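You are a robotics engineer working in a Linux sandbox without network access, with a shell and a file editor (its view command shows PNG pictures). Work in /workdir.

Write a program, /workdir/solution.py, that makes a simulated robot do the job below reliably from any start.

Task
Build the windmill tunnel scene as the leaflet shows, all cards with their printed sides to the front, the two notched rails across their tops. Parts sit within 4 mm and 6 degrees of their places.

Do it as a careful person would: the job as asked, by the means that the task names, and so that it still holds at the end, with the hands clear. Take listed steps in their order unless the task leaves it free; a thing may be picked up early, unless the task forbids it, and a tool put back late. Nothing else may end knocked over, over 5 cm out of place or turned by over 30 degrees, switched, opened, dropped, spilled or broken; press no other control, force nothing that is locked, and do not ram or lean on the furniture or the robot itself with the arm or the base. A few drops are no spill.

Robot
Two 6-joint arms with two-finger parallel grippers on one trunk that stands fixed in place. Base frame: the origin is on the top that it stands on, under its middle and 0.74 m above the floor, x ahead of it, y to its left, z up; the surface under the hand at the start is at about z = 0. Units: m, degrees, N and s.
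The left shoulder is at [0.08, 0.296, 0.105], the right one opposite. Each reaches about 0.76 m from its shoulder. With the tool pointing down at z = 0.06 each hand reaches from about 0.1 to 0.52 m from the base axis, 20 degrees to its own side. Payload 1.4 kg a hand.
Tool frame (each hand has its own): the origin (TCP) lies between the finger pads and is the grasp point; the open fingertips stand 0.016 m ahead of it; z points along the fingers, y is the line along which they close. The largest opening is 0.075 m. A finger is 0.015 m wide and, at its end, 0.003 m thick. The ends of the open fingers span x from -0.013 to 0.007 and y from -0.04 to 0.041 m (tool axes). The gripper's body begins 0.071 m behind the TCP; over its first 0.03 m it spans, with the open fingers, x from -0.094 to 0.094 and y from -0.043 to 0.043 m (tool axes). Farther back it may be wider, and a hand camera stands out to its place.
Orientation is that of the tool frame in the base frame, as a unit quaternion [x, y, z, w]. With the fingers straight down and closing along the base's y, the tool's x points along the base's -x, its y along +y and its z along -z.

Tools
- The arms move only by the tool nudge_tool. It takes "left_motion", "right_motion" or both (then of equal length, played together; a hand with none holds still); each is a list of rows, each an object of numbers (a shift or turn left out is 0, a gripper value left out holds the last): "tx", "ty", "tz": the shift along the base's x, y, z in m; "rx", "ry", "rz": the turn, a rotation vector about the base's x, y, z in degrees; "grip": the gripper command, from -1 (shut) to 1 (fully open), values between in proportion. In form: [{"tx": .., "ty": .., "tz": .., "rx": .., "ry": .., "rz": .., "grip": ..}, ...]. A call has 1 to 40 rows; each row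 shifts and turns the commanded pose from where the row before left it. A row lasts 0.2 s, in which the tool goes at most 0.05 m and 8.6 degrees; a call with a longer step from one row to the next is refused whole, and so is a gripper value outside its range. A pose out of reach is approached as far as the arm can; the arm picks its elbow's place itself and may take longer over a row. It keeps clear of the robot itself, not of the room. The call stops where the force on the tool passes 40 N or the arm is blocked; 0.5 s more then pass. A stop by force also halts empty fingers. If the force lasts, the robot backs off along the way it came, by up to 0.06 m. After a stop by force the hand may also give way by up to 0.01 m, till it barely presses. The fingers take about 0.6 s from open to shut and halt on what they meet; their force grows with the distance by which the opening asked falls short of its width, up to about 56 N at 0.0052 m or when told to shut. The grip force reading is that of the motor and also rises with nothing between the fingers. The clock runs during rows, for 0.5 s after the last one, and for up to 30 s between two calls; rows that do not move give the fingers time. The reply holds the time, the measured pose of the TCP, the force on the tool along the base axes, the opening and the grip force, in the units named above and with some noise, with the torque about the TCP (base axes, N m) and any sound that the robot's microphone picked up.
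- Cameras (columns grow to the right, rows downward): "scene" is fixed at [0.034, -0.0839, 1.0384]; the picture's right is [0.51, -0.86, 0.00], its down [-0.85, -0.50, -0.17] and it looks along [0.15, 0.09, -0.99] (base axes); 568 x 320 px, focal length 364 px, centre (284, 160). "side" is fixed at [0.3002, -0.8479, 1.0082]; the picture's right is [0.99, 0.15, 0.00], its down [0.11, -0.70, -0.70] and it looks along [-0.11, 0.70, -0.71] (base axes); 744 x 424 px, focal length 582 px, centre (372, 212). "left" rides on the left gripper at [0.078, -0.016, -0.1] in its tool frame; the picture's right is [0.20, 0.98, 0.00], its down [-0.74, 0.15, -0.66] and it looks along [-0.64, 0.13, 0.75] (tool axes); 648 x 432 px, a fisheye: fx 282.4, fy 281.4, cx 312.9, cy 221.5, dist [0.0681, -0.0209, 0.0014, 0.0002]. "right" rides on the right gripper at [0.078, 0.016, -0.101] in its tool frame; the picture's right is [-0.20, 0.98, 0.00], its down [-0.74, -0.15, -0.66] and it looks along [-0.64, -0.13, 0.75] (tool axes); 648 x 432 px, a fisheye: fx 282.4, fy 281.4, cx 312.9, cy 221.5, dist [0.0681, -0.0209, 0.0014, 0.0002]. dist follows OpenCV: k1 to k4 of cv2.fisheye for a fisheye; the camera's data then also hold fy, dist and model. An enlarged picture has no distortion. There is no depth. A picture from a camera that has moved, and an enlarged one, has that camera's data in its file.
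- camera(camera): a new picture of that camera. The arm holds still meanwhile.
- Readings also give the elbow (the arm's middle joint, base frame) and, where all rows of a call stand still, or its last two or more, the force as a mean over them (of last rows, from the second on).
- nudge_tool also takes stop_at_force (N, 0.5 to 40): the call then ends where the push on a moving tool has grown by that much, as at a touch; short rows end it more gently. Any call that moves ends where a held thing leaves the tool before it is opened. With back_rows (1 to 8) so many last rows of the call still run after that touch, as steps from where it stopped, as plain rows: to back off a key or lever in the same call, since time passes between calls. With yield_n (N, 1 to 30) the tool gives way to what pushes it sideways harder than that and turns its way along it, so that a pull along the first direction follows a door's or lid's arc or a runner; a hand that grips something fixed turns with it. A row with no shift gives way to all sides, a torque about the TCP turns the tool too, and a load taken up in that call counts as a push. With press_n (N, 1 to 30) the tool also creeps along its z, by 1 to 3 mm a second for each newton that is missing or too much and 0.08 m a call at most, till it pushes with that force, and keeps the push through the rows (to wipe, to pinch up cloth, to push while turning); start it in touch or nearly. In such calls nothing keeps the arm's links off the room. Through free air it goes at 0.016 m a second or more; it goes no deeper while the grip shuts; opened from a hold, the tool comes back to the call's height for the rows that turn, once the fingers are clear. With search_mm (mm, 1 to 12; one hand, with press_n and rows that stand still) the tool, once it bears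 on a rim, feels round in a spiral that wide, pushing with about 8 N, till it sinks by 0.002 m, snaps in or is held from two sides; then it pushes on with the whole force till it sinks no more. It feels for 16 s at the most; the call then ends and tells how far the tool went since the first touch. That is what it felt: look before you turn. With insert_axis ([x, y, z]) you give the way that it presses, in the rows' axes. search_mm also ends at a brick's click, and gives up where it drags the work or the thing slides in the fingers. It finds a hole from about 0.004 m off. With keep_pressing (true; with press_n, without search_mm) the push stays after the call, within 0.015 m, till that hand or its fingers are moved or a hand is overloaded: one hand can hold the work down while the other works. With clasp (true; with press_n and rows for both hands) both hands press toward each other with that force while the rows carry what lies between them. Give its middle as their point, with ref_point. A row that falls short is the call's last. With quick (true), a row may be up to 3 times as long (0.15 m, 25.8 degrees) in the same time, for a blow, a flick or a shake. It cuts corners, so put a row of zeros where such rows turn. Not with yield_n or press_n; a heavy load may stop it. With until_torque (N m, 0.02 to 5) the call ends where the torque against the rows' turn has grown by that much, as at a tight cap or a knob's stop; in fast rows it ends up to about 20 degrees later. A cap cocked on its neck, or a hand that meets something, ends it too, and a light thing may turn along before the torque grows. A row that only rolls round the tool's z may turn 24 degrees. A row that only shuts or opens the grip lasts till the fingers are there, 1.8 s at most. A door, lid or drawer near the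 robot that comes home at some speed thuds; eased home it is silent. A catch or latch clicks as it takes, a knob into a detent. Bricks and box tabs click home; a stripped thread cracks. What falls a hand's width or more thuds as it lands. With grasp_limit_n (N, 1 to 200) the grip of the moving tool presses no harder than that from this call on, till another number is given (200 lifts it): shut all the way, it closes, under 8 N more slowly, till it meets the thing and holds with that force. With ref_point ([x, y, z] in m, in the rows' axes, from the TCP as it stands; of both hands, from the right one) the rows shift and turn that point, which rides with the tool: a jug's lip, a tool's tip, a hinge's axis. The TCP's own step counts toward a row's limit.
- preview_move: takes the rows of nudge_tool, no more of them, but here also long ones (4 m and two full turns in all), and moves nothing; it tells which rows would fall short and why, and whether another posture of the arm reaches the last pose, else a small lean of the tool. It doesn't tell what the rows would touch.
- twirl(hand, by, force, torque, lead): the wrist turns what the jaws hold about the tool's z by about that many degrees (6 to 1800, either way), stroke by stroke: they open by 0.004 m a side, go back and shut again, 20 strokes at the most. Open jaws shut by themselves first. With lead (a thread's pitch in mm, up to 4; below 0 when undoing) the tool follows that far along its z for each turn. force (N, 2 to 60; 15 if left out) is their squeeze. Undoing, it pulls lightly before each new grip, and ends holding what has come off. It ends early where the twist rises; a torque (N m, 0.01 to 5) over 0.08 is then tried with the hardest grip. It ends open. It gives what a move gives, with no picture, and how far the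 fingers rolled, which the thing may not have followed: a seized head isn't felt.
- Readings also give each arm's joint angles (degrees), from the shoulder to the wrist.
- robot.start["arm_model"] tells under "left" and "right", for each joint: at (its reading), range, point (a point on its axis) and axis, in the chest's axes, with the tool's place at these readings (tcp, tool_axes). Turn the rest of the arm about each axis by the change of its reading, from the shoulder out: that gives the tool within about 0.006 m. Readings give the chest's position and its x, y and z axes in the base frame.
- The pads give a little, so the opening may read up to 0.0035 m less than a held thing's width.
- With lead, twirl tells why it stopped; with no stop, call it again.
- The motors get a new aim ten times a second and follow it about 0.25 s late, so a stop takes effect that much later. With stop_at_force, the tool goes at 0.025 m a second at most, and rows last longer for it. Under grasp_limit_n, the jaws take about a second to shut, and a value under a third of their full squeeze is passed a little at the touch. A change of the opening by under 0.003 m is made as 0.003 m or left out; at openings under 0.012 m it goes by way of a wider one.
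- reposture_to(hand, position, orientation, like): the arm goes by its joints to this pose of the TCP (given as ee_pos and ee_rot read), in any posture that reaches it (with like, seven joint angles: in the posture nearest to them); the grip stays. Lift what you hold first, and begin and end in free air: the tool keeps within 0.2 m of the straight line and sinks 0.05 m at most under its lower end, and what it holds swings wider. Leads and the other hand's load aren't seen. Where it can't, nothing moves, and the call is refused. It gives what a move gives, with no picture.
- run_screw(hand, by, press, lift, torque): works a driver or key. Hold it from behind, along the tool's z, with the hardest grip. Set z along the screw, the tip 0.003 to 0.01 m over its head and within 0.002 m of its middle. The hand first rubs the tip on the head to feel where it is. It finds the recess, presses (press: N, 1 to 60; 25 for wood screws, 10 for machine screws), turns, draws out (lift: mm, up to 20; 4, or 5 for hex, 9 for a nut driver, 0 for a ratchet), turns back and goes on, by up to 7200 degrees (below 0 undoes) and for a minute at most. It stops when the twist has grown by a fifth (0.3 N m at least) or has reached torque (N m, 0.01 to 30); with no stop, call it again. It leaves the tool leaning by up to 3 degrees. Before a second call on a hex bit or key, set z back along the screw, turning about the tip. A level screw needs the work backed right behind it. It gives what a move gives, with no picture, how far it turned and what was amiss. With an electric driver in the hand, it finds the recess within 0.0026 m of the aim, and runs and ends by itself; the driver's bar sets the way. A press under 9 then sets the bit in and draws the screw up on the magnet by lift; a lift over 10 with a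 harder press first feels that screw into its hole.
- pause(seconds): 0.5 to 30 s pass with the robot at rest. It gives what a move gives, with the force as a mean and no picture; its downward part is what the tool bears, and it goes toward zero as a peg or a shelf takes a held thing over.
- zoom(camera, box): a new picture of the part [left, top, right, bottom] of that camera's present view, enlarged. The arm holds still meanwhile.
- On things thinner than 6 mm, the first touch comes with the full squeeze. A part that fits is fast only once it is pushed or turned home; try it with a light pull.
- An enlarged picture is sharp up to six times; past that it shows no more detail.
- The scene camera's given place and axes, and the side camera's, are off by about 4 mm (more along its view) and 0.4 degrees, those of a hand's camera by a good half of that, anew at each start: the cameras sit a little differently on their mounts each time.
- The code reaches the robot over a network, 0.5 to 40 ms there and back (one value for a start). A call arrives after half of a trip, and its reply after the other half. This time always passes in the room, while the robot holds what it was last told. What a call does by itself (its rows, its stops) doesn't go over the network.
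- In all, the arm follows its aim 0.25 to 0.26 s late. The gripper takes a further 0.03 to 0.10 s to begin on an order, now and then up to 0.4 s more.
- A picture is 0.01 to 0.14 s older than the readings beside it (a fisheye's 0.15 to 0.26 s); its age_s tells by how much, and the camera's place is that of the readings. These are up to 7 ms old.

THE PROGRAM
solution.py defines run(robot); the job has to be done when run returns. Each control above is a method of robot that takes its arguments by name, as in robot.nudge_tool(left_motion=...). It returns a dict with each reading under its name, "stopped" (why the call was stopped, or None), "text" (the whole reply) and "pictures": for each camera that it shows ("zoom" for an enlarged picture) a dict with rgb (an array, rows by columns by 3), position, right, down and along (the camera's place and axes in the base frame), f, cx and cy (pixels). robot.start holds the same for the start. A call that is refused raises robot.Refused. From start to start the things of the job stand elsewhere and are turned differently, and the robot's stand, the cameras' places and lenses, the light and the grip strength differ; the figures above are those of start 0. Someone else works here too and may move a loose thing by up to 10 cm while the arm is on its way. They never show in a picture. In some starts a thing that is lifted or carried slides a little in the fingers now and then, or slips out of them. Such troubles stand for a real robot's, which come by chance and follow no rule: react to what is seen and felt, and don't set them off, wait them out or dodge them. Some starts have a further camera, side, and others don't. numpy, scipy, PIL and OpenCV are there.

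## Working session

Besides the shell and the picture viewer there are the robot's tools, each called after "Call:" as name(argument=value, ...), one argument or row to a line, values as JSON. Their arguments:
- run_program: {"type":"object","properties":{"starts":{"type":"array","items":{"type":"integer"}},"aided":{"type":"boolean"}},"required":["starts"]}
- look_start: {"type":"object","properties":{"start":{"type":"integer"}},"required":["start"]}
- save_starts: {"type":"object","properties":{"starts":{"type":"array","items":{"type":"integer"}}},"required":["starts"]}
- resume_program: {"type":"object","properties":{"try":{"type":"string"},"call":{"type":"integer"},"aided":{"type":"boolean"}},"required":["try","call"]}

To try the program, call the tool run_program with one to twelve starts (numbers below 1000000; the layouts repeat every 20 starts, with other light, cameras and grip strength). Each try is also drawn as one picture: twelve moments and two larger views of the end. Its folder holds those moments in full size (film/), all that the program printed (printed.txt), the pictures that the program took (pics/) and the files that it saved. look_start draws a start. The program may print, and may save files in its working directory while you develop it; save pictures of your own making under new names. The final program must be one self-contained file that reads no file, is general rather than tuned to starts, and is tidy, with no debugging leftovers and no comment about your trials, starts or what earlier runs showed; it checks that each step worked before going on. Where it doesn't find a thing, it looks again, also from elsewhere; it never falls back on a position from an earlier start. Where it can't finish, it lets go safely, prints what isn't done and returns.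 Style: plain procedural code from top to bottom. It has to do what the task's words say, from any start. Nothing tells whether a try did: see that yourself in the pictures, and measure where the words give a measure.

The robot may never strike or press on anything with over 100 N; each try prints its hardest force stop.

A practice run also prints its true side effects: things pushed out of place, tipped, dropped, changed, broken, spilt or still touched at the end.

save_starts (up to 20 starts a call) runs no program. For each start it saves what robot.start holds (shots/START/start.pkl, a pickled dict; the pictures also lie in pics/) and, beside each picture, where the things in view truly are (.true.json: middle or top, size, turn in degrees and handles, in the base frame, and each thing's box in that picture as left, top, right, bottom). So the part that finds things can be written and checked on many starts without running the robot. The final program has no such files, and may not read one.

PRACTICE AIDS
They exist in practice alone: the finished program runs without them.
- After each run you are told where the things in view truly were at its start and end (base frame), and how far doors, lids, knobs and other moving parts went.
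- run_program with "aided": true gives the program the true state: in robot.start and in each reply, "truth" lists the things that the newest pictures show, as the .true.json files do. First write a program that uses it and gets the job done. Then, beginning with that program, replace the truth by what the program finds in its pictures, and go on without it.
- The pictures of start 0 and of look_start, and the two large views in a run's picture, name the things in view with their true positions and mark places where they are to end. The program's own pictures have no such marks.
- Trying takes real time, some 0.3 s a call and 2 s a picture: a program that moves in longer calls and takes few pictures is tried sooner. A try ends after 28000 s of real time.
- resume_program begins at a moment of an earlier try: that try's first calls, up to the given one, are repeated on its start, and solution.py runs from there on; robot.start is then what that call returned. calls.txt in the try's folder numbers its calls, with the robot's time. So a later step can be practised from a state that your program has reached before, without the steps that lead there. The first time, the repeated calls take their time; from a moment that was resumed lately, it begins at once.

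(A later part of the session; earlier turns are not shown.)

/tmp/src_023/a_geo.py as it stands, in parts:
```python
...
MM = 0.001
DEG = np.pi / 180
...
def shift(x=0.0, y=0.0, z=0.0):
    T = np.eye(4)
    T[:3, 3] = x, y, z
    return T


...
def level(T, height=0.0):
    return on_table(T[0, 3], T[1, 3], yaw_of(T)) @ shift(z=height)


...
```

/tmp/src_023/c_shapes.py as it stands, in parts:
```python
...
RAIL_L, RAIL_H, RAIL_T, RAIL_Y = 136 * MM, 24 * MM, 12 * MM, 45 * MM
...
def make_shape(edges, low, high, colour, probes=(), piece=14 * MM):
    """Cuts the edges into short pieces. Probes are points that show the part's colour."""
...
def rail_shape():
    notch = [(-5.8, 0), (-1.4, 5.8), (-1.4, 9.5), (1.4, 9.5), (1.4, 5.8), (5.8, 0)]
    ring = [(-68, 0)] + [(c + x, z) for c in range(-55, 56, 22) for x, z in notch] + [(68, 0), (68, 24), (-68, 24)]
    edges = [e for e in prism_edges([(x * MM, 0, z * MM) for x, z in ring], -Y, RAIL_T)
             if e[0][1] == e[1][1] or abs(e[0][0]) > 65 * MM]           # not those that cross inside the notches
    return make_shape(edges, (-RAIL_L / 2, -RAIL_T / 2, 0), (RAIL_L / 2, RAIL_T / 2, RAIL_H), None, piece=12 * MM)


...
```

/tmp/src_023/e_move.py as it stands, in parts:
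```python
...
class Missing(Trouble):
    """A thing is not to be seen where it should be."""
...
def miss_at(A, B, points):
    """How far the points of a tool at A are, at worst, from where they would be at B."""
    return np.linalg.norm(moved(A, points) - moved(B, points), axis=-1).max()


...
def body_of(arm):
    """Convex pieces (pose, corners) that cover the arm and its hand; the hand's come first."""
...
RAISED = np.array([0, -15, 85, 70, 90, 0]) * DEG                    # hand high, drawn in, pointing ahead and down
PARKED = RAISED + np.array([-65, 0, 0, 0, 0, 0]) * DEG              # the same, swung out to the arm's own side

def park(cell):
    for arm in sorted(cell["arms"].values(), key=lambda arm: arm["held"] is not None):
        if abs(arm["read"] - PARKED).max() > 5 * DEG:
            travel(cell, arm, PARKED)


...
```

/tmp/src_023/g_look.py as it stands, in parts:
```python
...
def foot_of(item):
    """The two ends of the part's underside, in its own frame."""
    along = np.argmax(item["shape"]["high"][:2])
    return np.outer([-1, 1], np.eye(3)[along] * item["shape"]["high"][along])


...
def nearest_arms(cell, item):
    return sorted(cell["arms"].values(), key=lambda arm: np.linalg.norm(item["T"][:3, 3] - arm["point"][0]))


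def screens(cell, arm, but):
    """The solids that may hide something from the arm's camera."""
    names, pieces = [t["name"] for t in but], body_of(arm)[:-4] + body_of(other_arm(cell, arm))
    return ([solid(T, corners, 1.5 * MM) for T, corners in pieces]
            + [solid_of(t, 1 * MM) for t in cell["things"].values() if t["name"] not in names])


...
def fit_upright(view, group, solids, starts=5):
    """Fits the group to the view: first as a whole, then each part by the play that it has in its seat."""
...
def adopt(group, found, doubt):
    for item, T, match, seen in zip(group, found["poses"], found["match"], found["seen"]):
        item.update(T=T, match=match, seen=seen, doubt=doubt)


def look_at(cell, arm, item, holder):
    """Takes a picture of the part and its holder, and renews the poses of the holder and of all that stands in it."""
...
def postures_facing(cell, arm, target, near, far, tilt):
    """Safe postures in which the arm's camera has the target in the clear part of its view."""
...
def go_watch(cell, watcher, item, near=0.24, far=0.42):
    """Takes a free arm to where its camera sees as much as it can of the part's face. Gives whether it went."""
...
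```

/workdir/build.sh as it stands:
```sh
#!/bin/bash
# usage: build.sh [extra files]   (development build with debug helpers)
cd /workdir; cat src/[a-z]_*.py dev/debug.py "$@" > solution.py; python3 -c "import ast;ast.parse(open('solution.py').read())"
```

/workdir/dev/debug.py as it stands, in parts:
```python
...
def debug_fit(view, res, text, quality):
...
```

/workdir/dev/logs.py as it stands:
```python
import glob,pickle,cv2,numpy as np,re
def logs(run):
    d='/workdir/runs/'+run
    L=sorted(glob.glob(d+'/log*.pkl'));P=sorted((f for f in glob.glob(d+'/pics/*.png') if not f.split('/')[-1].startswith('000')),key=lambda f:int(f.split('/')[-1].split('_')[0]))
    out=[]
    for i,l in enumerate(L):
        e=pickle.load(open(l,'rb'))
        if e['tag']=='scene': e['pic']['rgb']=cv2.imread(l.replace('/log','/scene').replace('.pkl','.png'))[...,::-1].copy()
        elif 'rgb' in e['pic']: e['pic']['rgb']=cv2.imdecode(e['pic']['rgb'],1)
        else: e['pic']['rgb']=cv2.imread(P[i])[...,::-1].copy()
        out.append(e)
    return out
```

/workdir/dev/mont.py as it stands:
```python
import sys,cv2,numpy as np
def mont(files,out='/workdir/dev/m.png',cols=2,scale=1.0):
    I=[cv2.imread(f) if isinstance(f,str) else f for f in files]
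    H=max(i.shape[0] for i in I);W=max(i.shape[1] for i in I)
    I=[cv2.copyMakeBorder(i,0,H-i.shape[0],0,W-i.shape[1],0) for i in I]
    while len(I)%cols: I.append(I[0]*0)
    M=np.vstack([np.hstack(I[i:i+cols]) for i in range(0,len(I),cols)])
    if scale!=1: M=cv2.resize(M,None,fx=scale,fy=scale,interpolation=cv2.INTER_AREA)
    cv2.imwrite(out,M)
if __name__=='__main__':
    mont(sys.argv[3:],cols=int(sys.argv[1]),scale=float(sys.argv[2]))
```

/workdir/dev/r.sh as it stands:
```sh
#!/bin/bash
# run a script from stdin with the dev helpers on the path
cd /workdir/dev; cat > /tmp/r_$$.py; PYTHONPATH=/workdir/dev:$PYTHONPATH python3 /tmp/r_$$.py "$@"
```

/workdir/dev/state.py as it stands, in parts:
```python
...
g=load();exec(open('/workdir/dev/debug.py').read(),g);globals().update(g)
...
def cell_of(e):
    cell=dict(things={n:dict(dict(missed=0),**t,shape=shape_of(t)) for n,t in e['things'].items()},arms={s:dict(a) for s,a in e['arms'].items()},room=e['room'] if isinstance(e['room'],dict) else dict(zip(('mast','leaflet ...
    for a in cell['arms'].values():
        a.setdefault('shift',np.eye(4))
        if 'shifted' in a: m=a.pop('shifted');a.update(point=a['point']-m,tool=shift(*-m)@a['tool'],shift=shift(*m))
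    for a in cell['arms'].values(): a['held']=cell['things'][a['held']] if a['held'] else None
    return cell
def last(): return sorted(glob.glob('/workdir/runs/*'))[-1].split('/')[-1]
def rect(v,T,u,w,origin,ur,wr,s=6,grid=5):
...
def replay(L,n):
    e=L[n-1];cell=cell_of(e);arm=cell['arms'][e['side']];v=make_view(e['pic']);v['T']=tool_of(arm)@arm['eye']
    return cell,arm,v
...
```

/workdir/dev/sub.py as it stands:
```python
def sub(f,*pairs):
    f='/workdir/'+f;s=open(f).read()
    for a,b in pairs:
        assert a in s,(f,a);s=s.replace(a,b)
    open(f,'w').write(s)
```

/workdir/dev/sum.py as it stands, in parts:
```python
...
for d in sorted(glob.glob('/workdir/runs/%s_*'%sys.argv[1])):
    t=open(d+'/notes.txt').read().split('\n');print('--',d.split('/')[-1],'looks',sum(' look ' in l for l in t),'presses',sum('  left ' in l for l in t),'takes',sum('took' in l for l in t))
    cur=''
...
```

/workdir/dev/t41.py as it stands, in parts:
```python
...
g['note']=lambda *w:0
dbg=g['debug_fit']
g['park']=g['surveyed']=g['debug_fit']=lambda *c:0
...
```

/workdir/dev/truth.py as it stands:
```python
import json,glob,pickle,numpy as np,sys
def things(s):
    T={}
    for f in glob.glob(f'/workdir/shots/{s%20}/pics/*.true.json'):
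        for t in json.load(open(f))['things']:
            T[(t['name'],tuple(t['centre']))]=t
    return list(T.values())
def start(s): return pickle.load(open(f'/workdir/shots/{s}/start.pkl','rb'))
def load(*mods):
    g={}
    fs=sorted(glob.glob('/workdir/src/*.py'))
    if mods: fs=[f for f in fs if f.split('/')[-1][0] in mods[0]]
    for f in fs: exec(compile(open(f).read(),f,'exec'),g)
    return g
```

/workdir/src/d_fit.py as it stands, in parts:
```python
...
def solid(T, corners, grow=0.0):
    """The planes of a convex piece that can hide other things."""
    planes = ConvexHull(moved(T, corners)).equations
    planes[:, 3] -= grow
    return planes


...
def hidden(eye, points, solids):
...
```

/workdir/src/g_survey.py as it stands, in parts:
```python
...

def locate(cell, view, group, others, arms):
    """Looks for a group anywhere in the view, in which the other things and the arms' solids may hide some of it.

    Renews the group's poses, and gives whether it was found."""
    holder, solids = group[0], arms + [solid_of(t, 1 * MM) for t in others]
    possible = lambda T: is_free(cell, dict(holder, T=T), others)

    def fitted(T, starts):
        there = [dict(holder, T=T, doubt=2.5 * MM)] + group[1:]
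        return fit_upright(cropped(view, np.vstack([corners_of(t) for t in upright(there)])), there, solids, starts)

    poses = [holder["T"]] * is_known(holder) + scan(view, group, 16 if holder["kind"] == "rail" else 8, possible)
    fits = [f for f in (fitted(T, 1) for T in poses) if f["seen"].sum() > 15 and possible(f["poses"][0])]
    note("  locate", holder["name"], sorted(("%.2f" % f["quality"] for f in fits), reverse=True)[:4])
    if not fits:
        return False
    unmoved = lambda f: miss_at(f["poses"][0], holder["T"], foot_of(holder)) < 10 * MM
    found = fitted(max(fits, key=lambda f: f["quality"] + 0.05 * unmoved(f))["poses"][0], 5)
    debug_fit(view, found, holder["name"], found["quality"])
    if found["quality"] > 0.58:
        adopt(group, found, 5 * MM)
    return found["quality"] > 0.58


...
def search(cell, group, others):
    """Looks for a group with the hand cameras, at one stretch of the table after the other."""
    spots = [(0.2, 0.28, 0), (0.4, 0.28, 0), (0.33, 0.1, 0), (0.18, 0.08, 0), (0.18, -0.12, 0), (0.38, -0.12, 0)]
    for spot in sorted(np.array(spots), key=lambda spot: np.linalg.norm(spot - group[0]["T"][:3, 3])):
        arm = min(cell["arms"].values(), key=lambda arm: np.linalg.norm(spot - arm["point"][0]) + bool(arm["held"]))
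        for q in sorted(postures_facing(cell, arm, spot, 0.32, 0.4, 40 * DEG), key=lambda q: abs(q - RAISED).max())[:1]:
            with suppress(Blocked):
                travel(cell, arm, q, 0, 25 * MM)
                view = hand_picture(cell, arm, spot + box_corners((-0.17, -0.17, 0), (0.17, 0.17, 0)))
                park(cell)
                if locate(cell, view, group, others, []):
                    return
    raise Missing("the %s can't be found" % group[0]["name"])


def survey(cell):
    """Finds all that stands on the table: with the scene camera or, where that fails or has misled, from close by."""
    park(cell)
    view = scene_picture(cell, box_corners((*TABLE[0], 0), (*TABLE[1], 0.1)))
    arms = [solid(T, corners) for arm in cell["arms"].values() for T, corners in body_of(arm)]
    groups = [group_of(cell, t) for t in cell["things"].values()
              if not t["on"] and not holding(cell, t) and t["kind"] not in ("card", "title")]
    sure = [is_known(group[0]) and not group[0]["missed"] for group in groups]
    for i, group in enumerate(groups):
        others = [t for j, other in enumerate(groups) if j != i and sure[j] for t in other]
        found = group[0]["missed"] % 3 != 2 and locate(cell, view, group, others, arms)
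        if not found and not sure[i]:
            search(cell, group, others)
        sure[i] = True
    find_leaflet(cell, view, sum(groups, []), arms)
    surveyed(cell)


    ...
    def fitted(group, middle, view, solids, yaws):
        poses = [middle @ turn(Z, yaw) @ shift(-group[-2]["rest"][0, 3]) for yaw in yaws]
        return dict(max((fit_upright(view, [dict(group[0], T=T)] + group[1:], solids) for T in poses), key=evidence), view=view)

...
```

View /workdir/dev/m.png

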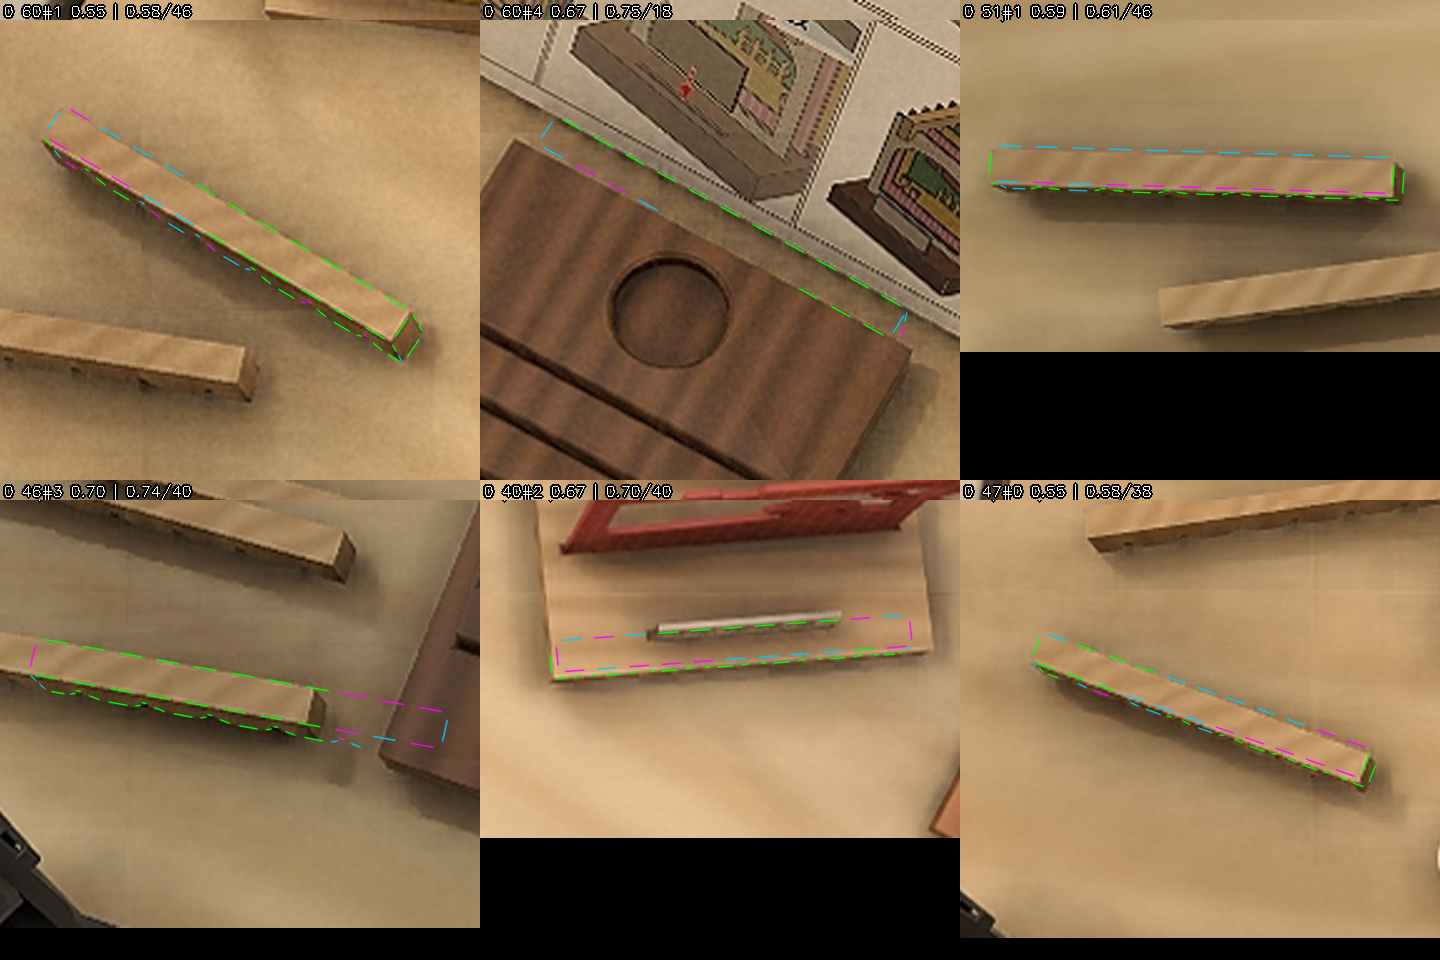

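```bash
cd /workdir && cat > dev/t42.py <<'EOF'
"""all hand views of rails on the table: quality now"""
from state import *
import sys,os,re,pickle
os.chdir('/tmp');g['debug_fit']=g['note']=lambda *a:0
for d in sorted(glob.glob('/workdir/runs/'+sys.argv[1])):
    ns=[(int(m[1]),m[2],m[3]) for m in re.finditer(r'\[(\d+)\]   quality (\S+) (rail \d)',open(d+'/notes.txt').read())][:6]
    if not ns: continue
    L=logs(d.split('/')[-1]);row=[]
    for n,q,name in ns:
        cell,arm,v=replay(L,n);it=cell['things'][name];so=screens(cell,arm,[it])
        f=fit_upright(v,[it],so)
        al=max(fit_upright(v,[dict(it,T=f['poses'][0]@shift(k*.022))],so,1)['quality'] for k in (-1,1))
        row.append('%d:%s>%.2f/%d(%.2f)'%(n,q[1:],f['quality'],f['seen'][0],al))
    print(d[-7:],' '.join(row),flush=True)
EOF
cd dev && (python3 t42.py '023*' > /tmp/a.txt 2>&1 & python3 t42.py '02[12]*' > /tmp/b.txt 2>&1; wait); cat /tmp/a.txt /tmp/b.txt
cd /workdir; dev/r.sh <<'EOF'
from state import *
L=logs('023_start61');cell=cell_of(L[14]);eye=L[14]['T'][:3,3];print(eye)
a=cell['arms']['left'];print(a['limits']/DEG)
xs=np.arange(.06,.3,.02);ys=np.arange(.46,.19,-.03)
out=[]
for P,grow in (((-65,-15,85),0),((-65,-15,85),-.012),((-90,-15,85),-.012),((-90,0,70),-.012)):
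    a['read']=np.r_[P,70,90,0]*DEG;so=[solid(T,c,grow) for T,c in body_of(a)]
    out.append([''.join('#' if hidden(eye,np.array([[x,y,.02]]),so)[0] else '.' for x in xs) for y in ys])
for y,r in zip(ys,zip(*out)): print('%.2f'%y,'  '.join(r))
a['read']=PARKED
for spot in [(0.2, 0.28, 0), (0.16,.3,0),(0.4, 0.28, 0), (0.33, 0.1, 0), (0.18, 0.08, 0), (0.18, -0.12, 0), (0.38, -0.12, 0)]:
    print(spot,[[len(postures_facing(cell,b,np.array(spot),*p)) for p in ((.32,.4,40*DEG),(.24,.32,40*DEG),(.28,.4,60*DEG))] for b in cell['arms'].values()])
EOF
```

```text
start50 60:.67>0.76/52(0.73) 61:.65>0.72/46(0.69) 69:.68>0.75/54(0.70) 70:.70>0.79/54(0.73)
start51 66:.71>0.79/51(0.73) 67:.22>0.73/23(0.65) 70:.72>0.79/51(0.73) 71:.42>0.72/24(0.65) 74:.72>0.80/51(0.73) 75:.44>0.73/23(0.63)
start54 67:.72>0.80/54(0.76) 68:.64>0.73/49(0.71) 75:.66>0.71/55(0.64) 76:.65>0.74/46(0.68)
start55 64:.70>0.81/53(0.72) 65:.61>0.75/45(0.71) 72:.76>0.82/53(0.74) 73:.71>0.81/41(0.78)
start56 68:.77>0.82/52(0.76) 69:.73>0.83/42(0.80) 77:.71>0.75/51(0.71) 78:.69>0.78/49(0.75)
start58 63:.72>0.80/53(0.75) 64:.65>0.73/40(0.74) 72:.79>0.82/57(0.79) 73:.64>0.69/51(0.65)
start59 63:.75>0.82/54(0.75) 64:.71>0.77/39(0.76) 71:.72>0.78/52(0.72) 72:.72>0.82/25(0.81)
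start60 64:.69>0.81/55(0.71) 65:.59>0.70/46(0.64)
start62 64:.74>0.83/54(0.77) 65:.72>0.80/49(0.77) 72:.75>0.79/56(0.73) 73:.72>0.85/31(0.83)
start64 60:.74>0.76/53(0.68) 61:.71>0.70/47(0.65) 64:.24>0.22/49(0.27) 69:.21>0.24/48(0.25) 72:.24>0.28/45(0.32) 75:.21>0.28/45(0.26)
start40 60:.74>0.82/52(0.76) 61:.70>0.78/44(0.72) 67:.69>0.82/55(0.72) 68:.61>0.73/53(0.67)
start41 63:.67>0.75/54(0.64) 64:.73>0.80/44(0.76) 70:.74>0.79/56(0.70) 71:.76>0.79/51(0.73)
start42 73:.72>0.83/55(0.80) 74:.66>0.72/54(0.71) 80:.74>0.72/56(0.68) 81:.66>0.71/43(0.73)
start43 59:.74>0.81/54(0.72) 60:.70>0.78/44(0.74) 66:.74>0.82/52(0.71) 67:.71>0.72/48(0.66)
start45 62:.73>0.79/51(0.75) 63:.69>0.74/33(0.73) 69:.73>0.79/53(0.73) 70:.68>0.76/50(0.71)
start53 72:.70>0.79/54(0.70) 73:.71>0.74/45(0.75) 79:.62>0.72/48(0.64) 80:.65>0.73/44(0.71)
start43 77:.74>0.82/55(0.73) 78:.74>0.81/52(0.72) 85:.62>0.75/47(0.67)
start46 60:.64>0.77/49(0.69) 63:.75>0.81/50(0.77) 64:.74>0.81/46(0.70) 72:.73>0.83/53(0.74) 73:.72>0.80/52(0.74)
start48 60:.71>0.78/54(0.69) 61:.68>0.72/53(0.67) 68:.75>0.80/54(0.75) 69:.68>0.74/54(0.71)
start49 63:.67>0.73/52(0.67) 64:.66>0.76/45(0.71) 71:.67>0.79/52(0.68) 72:.62>0.69/44(0.67)
start53 81:.71>0.79/54(0.71) 82:.66>0.71/46(0.75) 90:.60>0.69/48(0.62) 91:.66>0.76/44(0.72)
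start57 73:.75>0.81/52(0.72) 74:.61>0.67/52(0.65) 82:.73>0.83/53(0.76) 83:.67>0.78/40(0.77)
[0.  0.3 1.1]
[[-148.  173.]
 [ -88.  118.]
 [   2.  175.]
 [ -88.   88.]
 [   2.  178.]
 [-118.  118.]]
0.46 .#########..  ..#######...  #####.......  #####.......
0.43 #########...  .#######....  #####.......  #####.......
0.40 ########....  #######.....  #####.......  #####.......
0.37 ########....  ######......  #####.......  #####.......
0.34 #######.....  ######......  #####.......  ####........
0.31 ######......  #####.......  #####.......  ####........
0.28 #####.......  ####........  ####........  ####........
0.25 #####.......  ###.........  ####........  ####........
0.22 ####........  ##..........  ####........  ............
0.19 ###.........  ##..........  ####........  ............
(0.2, 0.28, 0) [[0, 78, 0], [172, 167, 147]]
(0.16, 0.3, 0) [[0, 0, 0], [111, 100, 134]]
(0.4, 0.28, 0) [[381, 159, 273], [131, 102, 221]]
(0.33, 0.1, 0) [[355, 359, 241], [302, 275, 188]]
(0.18, 0.08, 0) [[134, 214, 174], [182, 175, 137]]
(0.18, -0.12, 0) [[174, 176, 162], [7, 206, 65]]
(0.38, -0.12, 0) [[354, 144, 241], [379, 221, 321]]
```

```bash
cd /workdir && dev/r.sh <<'EOF'
from sub import sub
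sub('src/c_shapes.py',
('''    return make_shape(edges, (-RAIL_L / 2, -RAIL_T / 2, 0), (RAIL_L / 2, RAIL_T / 2, RAIL_H), None, piece=12 * MM)
''','''    edges += 2 * [e for e in edges if min(abs(e[0][0]), abs(e[1][0])) > 65 * MM]       # the ends count threefold
    return make_shape(edges, (-RAIL_L / 2, -RAIL_T / 2, 0), (RAIL_L / 2, RAIL_T / 2, RAIL_H), None, piece=12 * MM)
'''))
sub('src/e_move.py',('np.array([-65, 0, 0, 0, 0, 0])','np.array([-85, 0, 0, 0, 0, 0])'))
sub('src/g_survey.py',
('''    unmoved = lambda f: miss_at(f["poses"][0], holder["T"], foot_of(holder)) < 10 * MM
    found = fitted(max(fits, key=lambda f: f["quality"] + 0.05 * unmoved(f))["poses"][0], 5)
    debug_fit(view, found, holder["name"], found["quality"])
    if found["quality"] > 0.58:
        adopt(group, found, 5 * MM)
    return found["quality"] > 0.58
''','''    if holder["kind"] == "rail":                                    # from above, many a straight edge looks like one
        fits = sorted((f for f in fits if f["quality"] > 0.48), key=lambda f: (0.4 - f["quality"]) * f["seen"].sum())
        return any(is_rail_at(cell, holder, level(f["poses"][0])) for f in fits[:3])
    unmoved = lambda f: miss_at(f["poses"][0], holder["T"], foot_of(holder)) < 10 * MM
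    found = fitted(max(fits, key=lambda f: f["quality"] + 0.05 * unmoved(f))["poses"][0], 5)
    debug_fit(view, found, holder["name"], found["quality"])
    if found["quality"] > 0.58:
        adopt(group, found, 5 * MM)
    return found["quality"] > 0.58
'''),
('''def locate(cell, view''','''def is_rail_at(cell, rail, T):
    """Whether a hand camera, from the side, sees the rail standing at about this pose."""
    rail.update(T=T, doubt=5 * MM, missed=1)
    for arm in nearest_arms(cell, rail):
        if not arm["held"] and go_watch(cell, arm, rail, 0.2, 0.3):
            with suppress(Missing):
                look_at(cell, arm, rail, rail)
            park(cell)
            break
    return not rail["missed"]


def locate(cell, view'''),
('''        arm = min(cell["arms"].values(), key=lambda arm: np.linalg.norm(spot - arm["point"][0]) + bool(arm["held"]))
        for q in sorted(postures_facing(cell, arm, spot, 0.32, 0.4, 40 * DEG), key=lambda q: abs(q - RAISED).max())[:1]:
''','''        options = [(arm, q) for arm in cell["arms"].values() if not arm["held"]
                   for q in postures_facing(cell, arm, spot, 0.3, 0.4, 40 * DEG)]
        for arm, q in sorted(options, key=lambda option: abs(option[1] - RAISED).max())[:1]:
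'''),
('''    raise Missing("the %s can't be found" % group[0]["name"])
''','''    group[0]["missed"] += 1
    raise Missing("the %s can't be found" % group[0]["name"])
'''),
('''    arms = [solid(T, corners) for arm in''','''    arms = [solid(T, corners) for arm in'''),
('''    for i, group in enumerate(groups):
        others = [t for j, other in enumerate(groups) if j != i and sure[j] for t in other]
        found = group[0]["missed"] % 3 != 2 and locate(cell, view, group, others, arms)
        if not found and not sure[i]:
            search(cell, group, others)
        sure[i] = True
''','''    for i, group in enumerate(groups):
        others = [t for j, other in enumerate(groups) if j != i and sure[j] for t in other]
        if sure[i] and group[0]["kind"] != "rail":
            locate(cell, view, group, others, arms)
        elif not sure[i] and (group[0]["missed"] % 3 == 2 or not locate(cell, view, group, others, arms)):
            search(cell, group, others)
        sure[i] = True
'''))
EOF
sed -n '/^def survey/,/^def view_rack/p' src/g_survey.py; cd dev && (python3 t40.py '023*' > /tmp/a.txt 2>&1 & python3 t42.py '023*' > /tmp/b.txt 2>&1; wait); cat /tmp/a.txt /tmp/b.txt
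```

```text
def survey(cell):
    """Finds all that stands on the table: with the scene camera or, where that fails or has misled, from close by."""
    park(cell)
    view = scene_picture(cell, box_corners((*TABLE[0], 0), (*TABLE[1], 0.1)))
    arms = [solid(T, corners) for arm in cell["arms"].values() for T, corners in body_of(arm)]
    groups = [group_of(cell, t) for t in cell["things"].values()
              if not t["on"] and not holding(cell, t) and t["kind"] not in ("card", "title")]
    sure = [is_known(group[0]) and not group[0]["missed"] for group in groups]
    for i, group in enumerate(groups):
        others = [t for j, other in enumerate(groups) if j != i and sure[j] for t in other]
        if sure[i] and group[0]["kind"] != "rail":
            locate(cell, view, group, others, arms)
        elif not sure[i] and (group[0]["missed"] % 3 == 2 or not locate(cell, view, group, others, arms)):
            search(cell, group, others)
        sure[i] = True
    find_leaflet(cell, view, sum(groups, []), arms)
    surveyed(cell)


def view_rack(cell, group):
start50:15 #0 0.86/85 | #1 0.81/91 | false #15 0.54/69 #4 0.47/87 10s 214MB
start51:15 #0 0.75/88 | #1 0.69/88 | false #2 0.63/61 #3 0.52/65 10s 218MB
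start52:15 #14 0.76/92 | #1 0.82/94 | false #8 0.56/76 #7 0.52/81 9s 225MB
start54:15 #1 0.79/97 | #0 0.85/91 | false #14 0.83/39 #8 0.72/45 9s 225MB
start55:15 #0 0.85/81 | #5 0.81/97 | false #9 0.53/55 #6 0.52/69 9s 225MB
start56:15 #0 0.88/61 | #1 0.85/85 | false #5 0.58/63 #4 0.55/73 8s 225MB
start58:15 #0 0.83/87 | #1 0.85/89 | false #9 0.54/74 #10 0.52/71 8s 225MB
start59:15 #0 0.85/86 | #1 0.84/91 | false #3 0.64/27 #6 0.58/71 9s 225MB
start60:15 #1 0.86/85 | #0 0.78/94 | false #3 0.78/60 #4 0.74/67 9s 228MB
start61:15 #0 0.70/9 | #1 0.78/83 | false #9 0.64/61 #14 0.60/69 9s 228MB
start62:15 #1 0.86/85 | #0 0.90/62 | false #12 0.50/91 #8 0.50/91 9s 228MB
start64:15 #0 0.91/72 | #1 0.83/97 | false #8 0.52/59 #15 0.50/35 9s 228MB
start50 60:.67>0.72/95(0.67) 61:.65>0.78/81(0.76) 69:.68>0.79/97(0.71) 70:.70>0.83/99(0.74)
start51 66:.71>0.79/92(0.79) 67:.22>0.82/70(0.74) 70:.72>0.80/92(0.69) 71:.42>0.81/70(0.76) 74:.72>0.82/92(0.69) 75:.44>0.82/70(0.72)
start54 67:.72>0.83/97(0.83) 68:.64>0.81/88(0.76) 75:.66>0.75/100(0.66) 76:.65>0.78/83(0.75)
start55 64:.70>0.82/96(0.67) 65:.61>0.77/80(0.67) 72:.76>0.80/94(0.80) 73:.71>0.82/77(0.79)
start56 68:.77>0.86/90(0.77) 69:.73>0.87/78(0.83) 77:.71>0.79/87(0.72) 78:.69>0.82/87(0.75)
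start58 63:.72>0.82/96(0.74) 64:.65>0.75/75(0.77) 72:.79>0.81/105(0.73) 73:.64>0.74/98(0.76)
start59 63:.75>0.82/95(0.70) 64:.71>0.80/72(0.78) 71:.72>0.76/91(0.66) 72:.72>0.88/66(0.88)
start60 64:.69>0.86/103(0.86) 65:.59>0.71/84(0.61)
start62 64:.74>0.86/99(0.78) 65:.72>0.85/88(0.78) 72:.75>0.79/101(0.70) 73:.72>0.91/76(0.88)
start64 60:.74>0.82/94(0.74) 61:.71>0.79/82(0.74) 64:.24>0.21/89(0.27) 69:.21>0.25/81(0.29) 72:.24>0.28/86(0.25) 75:.21>0.25/89(0.27)
```

```bash
cd /workdir && dev/r.sh <<'EOF'
from sub import sub
sub('src/c_shapes.py',('edges += 2 * [e for e in edges if min(abs(e[0][0]), abs(e[1][0])) > 65 * MM]       # the ends count threefold','edges += [e for e in edges if min(abs(e[0][0]), abs(e[1][0])) > 65 * MM]            # the ends count twice'))
EOF
sed -n '/^\[\(7[7-9]\|8[0-9]\|9[0-2]\)\]/p' runs/023_start54/notes.txt | grep -v "locate\|quality 0.[78]" | cut -c1-150; python3 dev/ev.py 023_start54 76 | head -18
```

```text
[78]   watched [[0.0, 0.1, -0.8], [0.0, 0.3, 0.0]]
[78]   look [[2.1, -1.4, 13.3], [2.1, -2.2, 14.4]]
[79]   look [[0.0, 1.0, 0.4], [0.0, 0.7, 0.2]]
[79]   left -1.6
[80]   over [[0.8, 0.4, -0.2], [0.8, 0.4, -0.1]] [-0.2 -0.   0. ]
[81]   set rail 2 match 0.88 [3.1 0.1 0.2] [ 0.2 -0.1 -0. ]
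[82]   over [[3.1, 0.5, -0.2], [3.1, 0.5, -0.0]] [-0.1 -0.1  0. ]
[82] SETBACK the rail 2 isn't all the way home
[83]   leaflet 0.5400000000000003 0.517612520266808
[84] == rail 2 left merit -1.4 0.0 base [-11. -45.] [-0.3  0.  -0.9] [ 0.   0.  17.9]
[84]   watch seen 0.80 facing 0.89 [ 14.7  -2.5  96.5  53.4  50.4 -52.5]
[86]   found rail 2 0.88 [-0.5  1.3  1.8]
[86] took rail 2 opening 10.6
[86]   watch seen 0.90 facing 0.76 [ 22.2 -17.7 102.9  47.8  58.  -19.3]
[88]   watched [[-0.2, 0.0, -0.9], [-0.2, 0.1, -0.4]]
[88]   look [[2.9, -0.3, 12.9], [2.9, -0.1, 12.7]]
[89]   look [[-0.8, -0.1, -1.3], [-0.8, -0.2, -0.8]]
[89]   left -0.9
[90]   over [[0.8, 0.1, 0.1], [0.8, 0.3, -0.2]] [-0.1  0.1  0.1]
[91]   set rail 2 match 0.91 [1.5 0.  0.3] [0.1 0.  0.1]
[92]   over [[1.1, 0.3, 0.1], [1.1, 0.7, 0.0]] [-0.1  0.   0.1]
[92]   watch seen 0.80 facing 0.75 [   4.5  -20.8   95.5   75.3   61.9 -106.5]
023_start54 077 l cards x  0  0  0 -0 -0 -0 | rail+1 -0,0,0 t0 light -2,1,0 t0 WORST 1.9 8
023_start54 078 r cards x  0  0  0 -0 -0 -0 | rail+1 -0,0,0 t0 light -2,1,0 t0 WORST 1.9 8
023_start54 079 l cards x  0  0  0 -0 -0 -0 | rail-1 1,-0,19 t1 rail+1 -0,0,0 t0 light -2,1,0 t0 WORST 19.0 9
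023_start54 080 r cards x -1  0  0 -0 -0 -0 | rail-1 0,-0,0 t0 rail+1 -1,0,0 t0 light -2,1,0 t0 WORST 1.9 9
023_start54 081 l cards x -2 -2 -2 -1 -1 -1 | rail-1 -3,0,0 t0 rail+1 -3,-1,0 t0 light -2,1,0 t0 WORST 3.2 9
023_start54 082 r cards x -2 -2 -2 -1 -1 -1 | rail-1 -3,0,0 t0 rail+1 -3,-1,0 t0 light -2,1,0 t0 WORST 3.2 9
023_start54 083   cards x -2 -2 -2 -1 -1 -1 | rail-1 -3,0,0 t0 rail+1 -3,-1,0 t0 light -2,1,0 t0 WORST 3.2 9
023_start54 084   cards x -2 -2 -2 -1 -1 -1 | rail-1 -3,0,0 t0 rail+1 -3,-1,0 t0 light -2,1,0 t0 WORST 3.2 9
023_start54 085 l cards x -2 -2 -2 -1 -1 -1 | rail-1 -3,0,0 t0 rail+1 -3,-1,0 t0 light -2,1,0 t0 WORST 3.2 9
023_start54 086 l cards x -2 -2 -2 -1 -1 -1 | rail-1 -3,0,0 t0 rail+1 -3,-1,0 t0 light -2,1,0 t0 WORST 3.2 9
023_start54 087 l cards x -2 -2 -2 -1 -1 -1 | rail+1 -3,-1,0 t0 light -2,1,0 t0 WORST 3.2 8
023_start54 088 r cards x -2 -2 -2 -1 -1 -1 | rail+1 -3,-1,0 t0 light -2,1,0 t0 WORST 3.2 8
023_start54 089 l cards x -2 -2 -2 -1 -1 -1 | rail-1 -2,-0,18 t1 rail+1 -3,-1,0 t0 light -2,1,0 t0 WORST 18.1 9
023_start54 090 r cards x  0  0  0 -0 -0 -0 | rail-1 -1,-0,0 t0 rail+1 -0,0,0 t0 light -2,1,0 t0 WORST 1.9 9
023_start54 091 l cards x -1  0  0 -0 -0 -0 | rail-1 0,-0,0 t0 rail+1 -0,0,0 t0 light -2,1,0 t0 WORST 1.9 9
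023_start54 092 r cards x -1  0  0 -0 -0 -0 | rail-1 0,-0,0 t0 rail+1 -0,0,0 t0 light -2,1,0 t0 WORST 1.9 9
023_start54 093 l cards x -1  0  0 -0 -0 -0 | rail-1 0,-0,0 t0 rail+1 -0,0,0 t0 light -2,1,0 t0 WORST 1.9 9
023_start54 094 r cards x -1  0  0 -0 -0 -0 | rail-1 0,-0,0 t0 rail+1 -0,0,0 t0 light -2,1,0 t0 WORST 1.9 9
```

```bash
cd /workdir && ./build.sh && rm -rf runs/00* runs/01[0-7]*/pics && du -sh runs
```

```text
3.7G	runs
```

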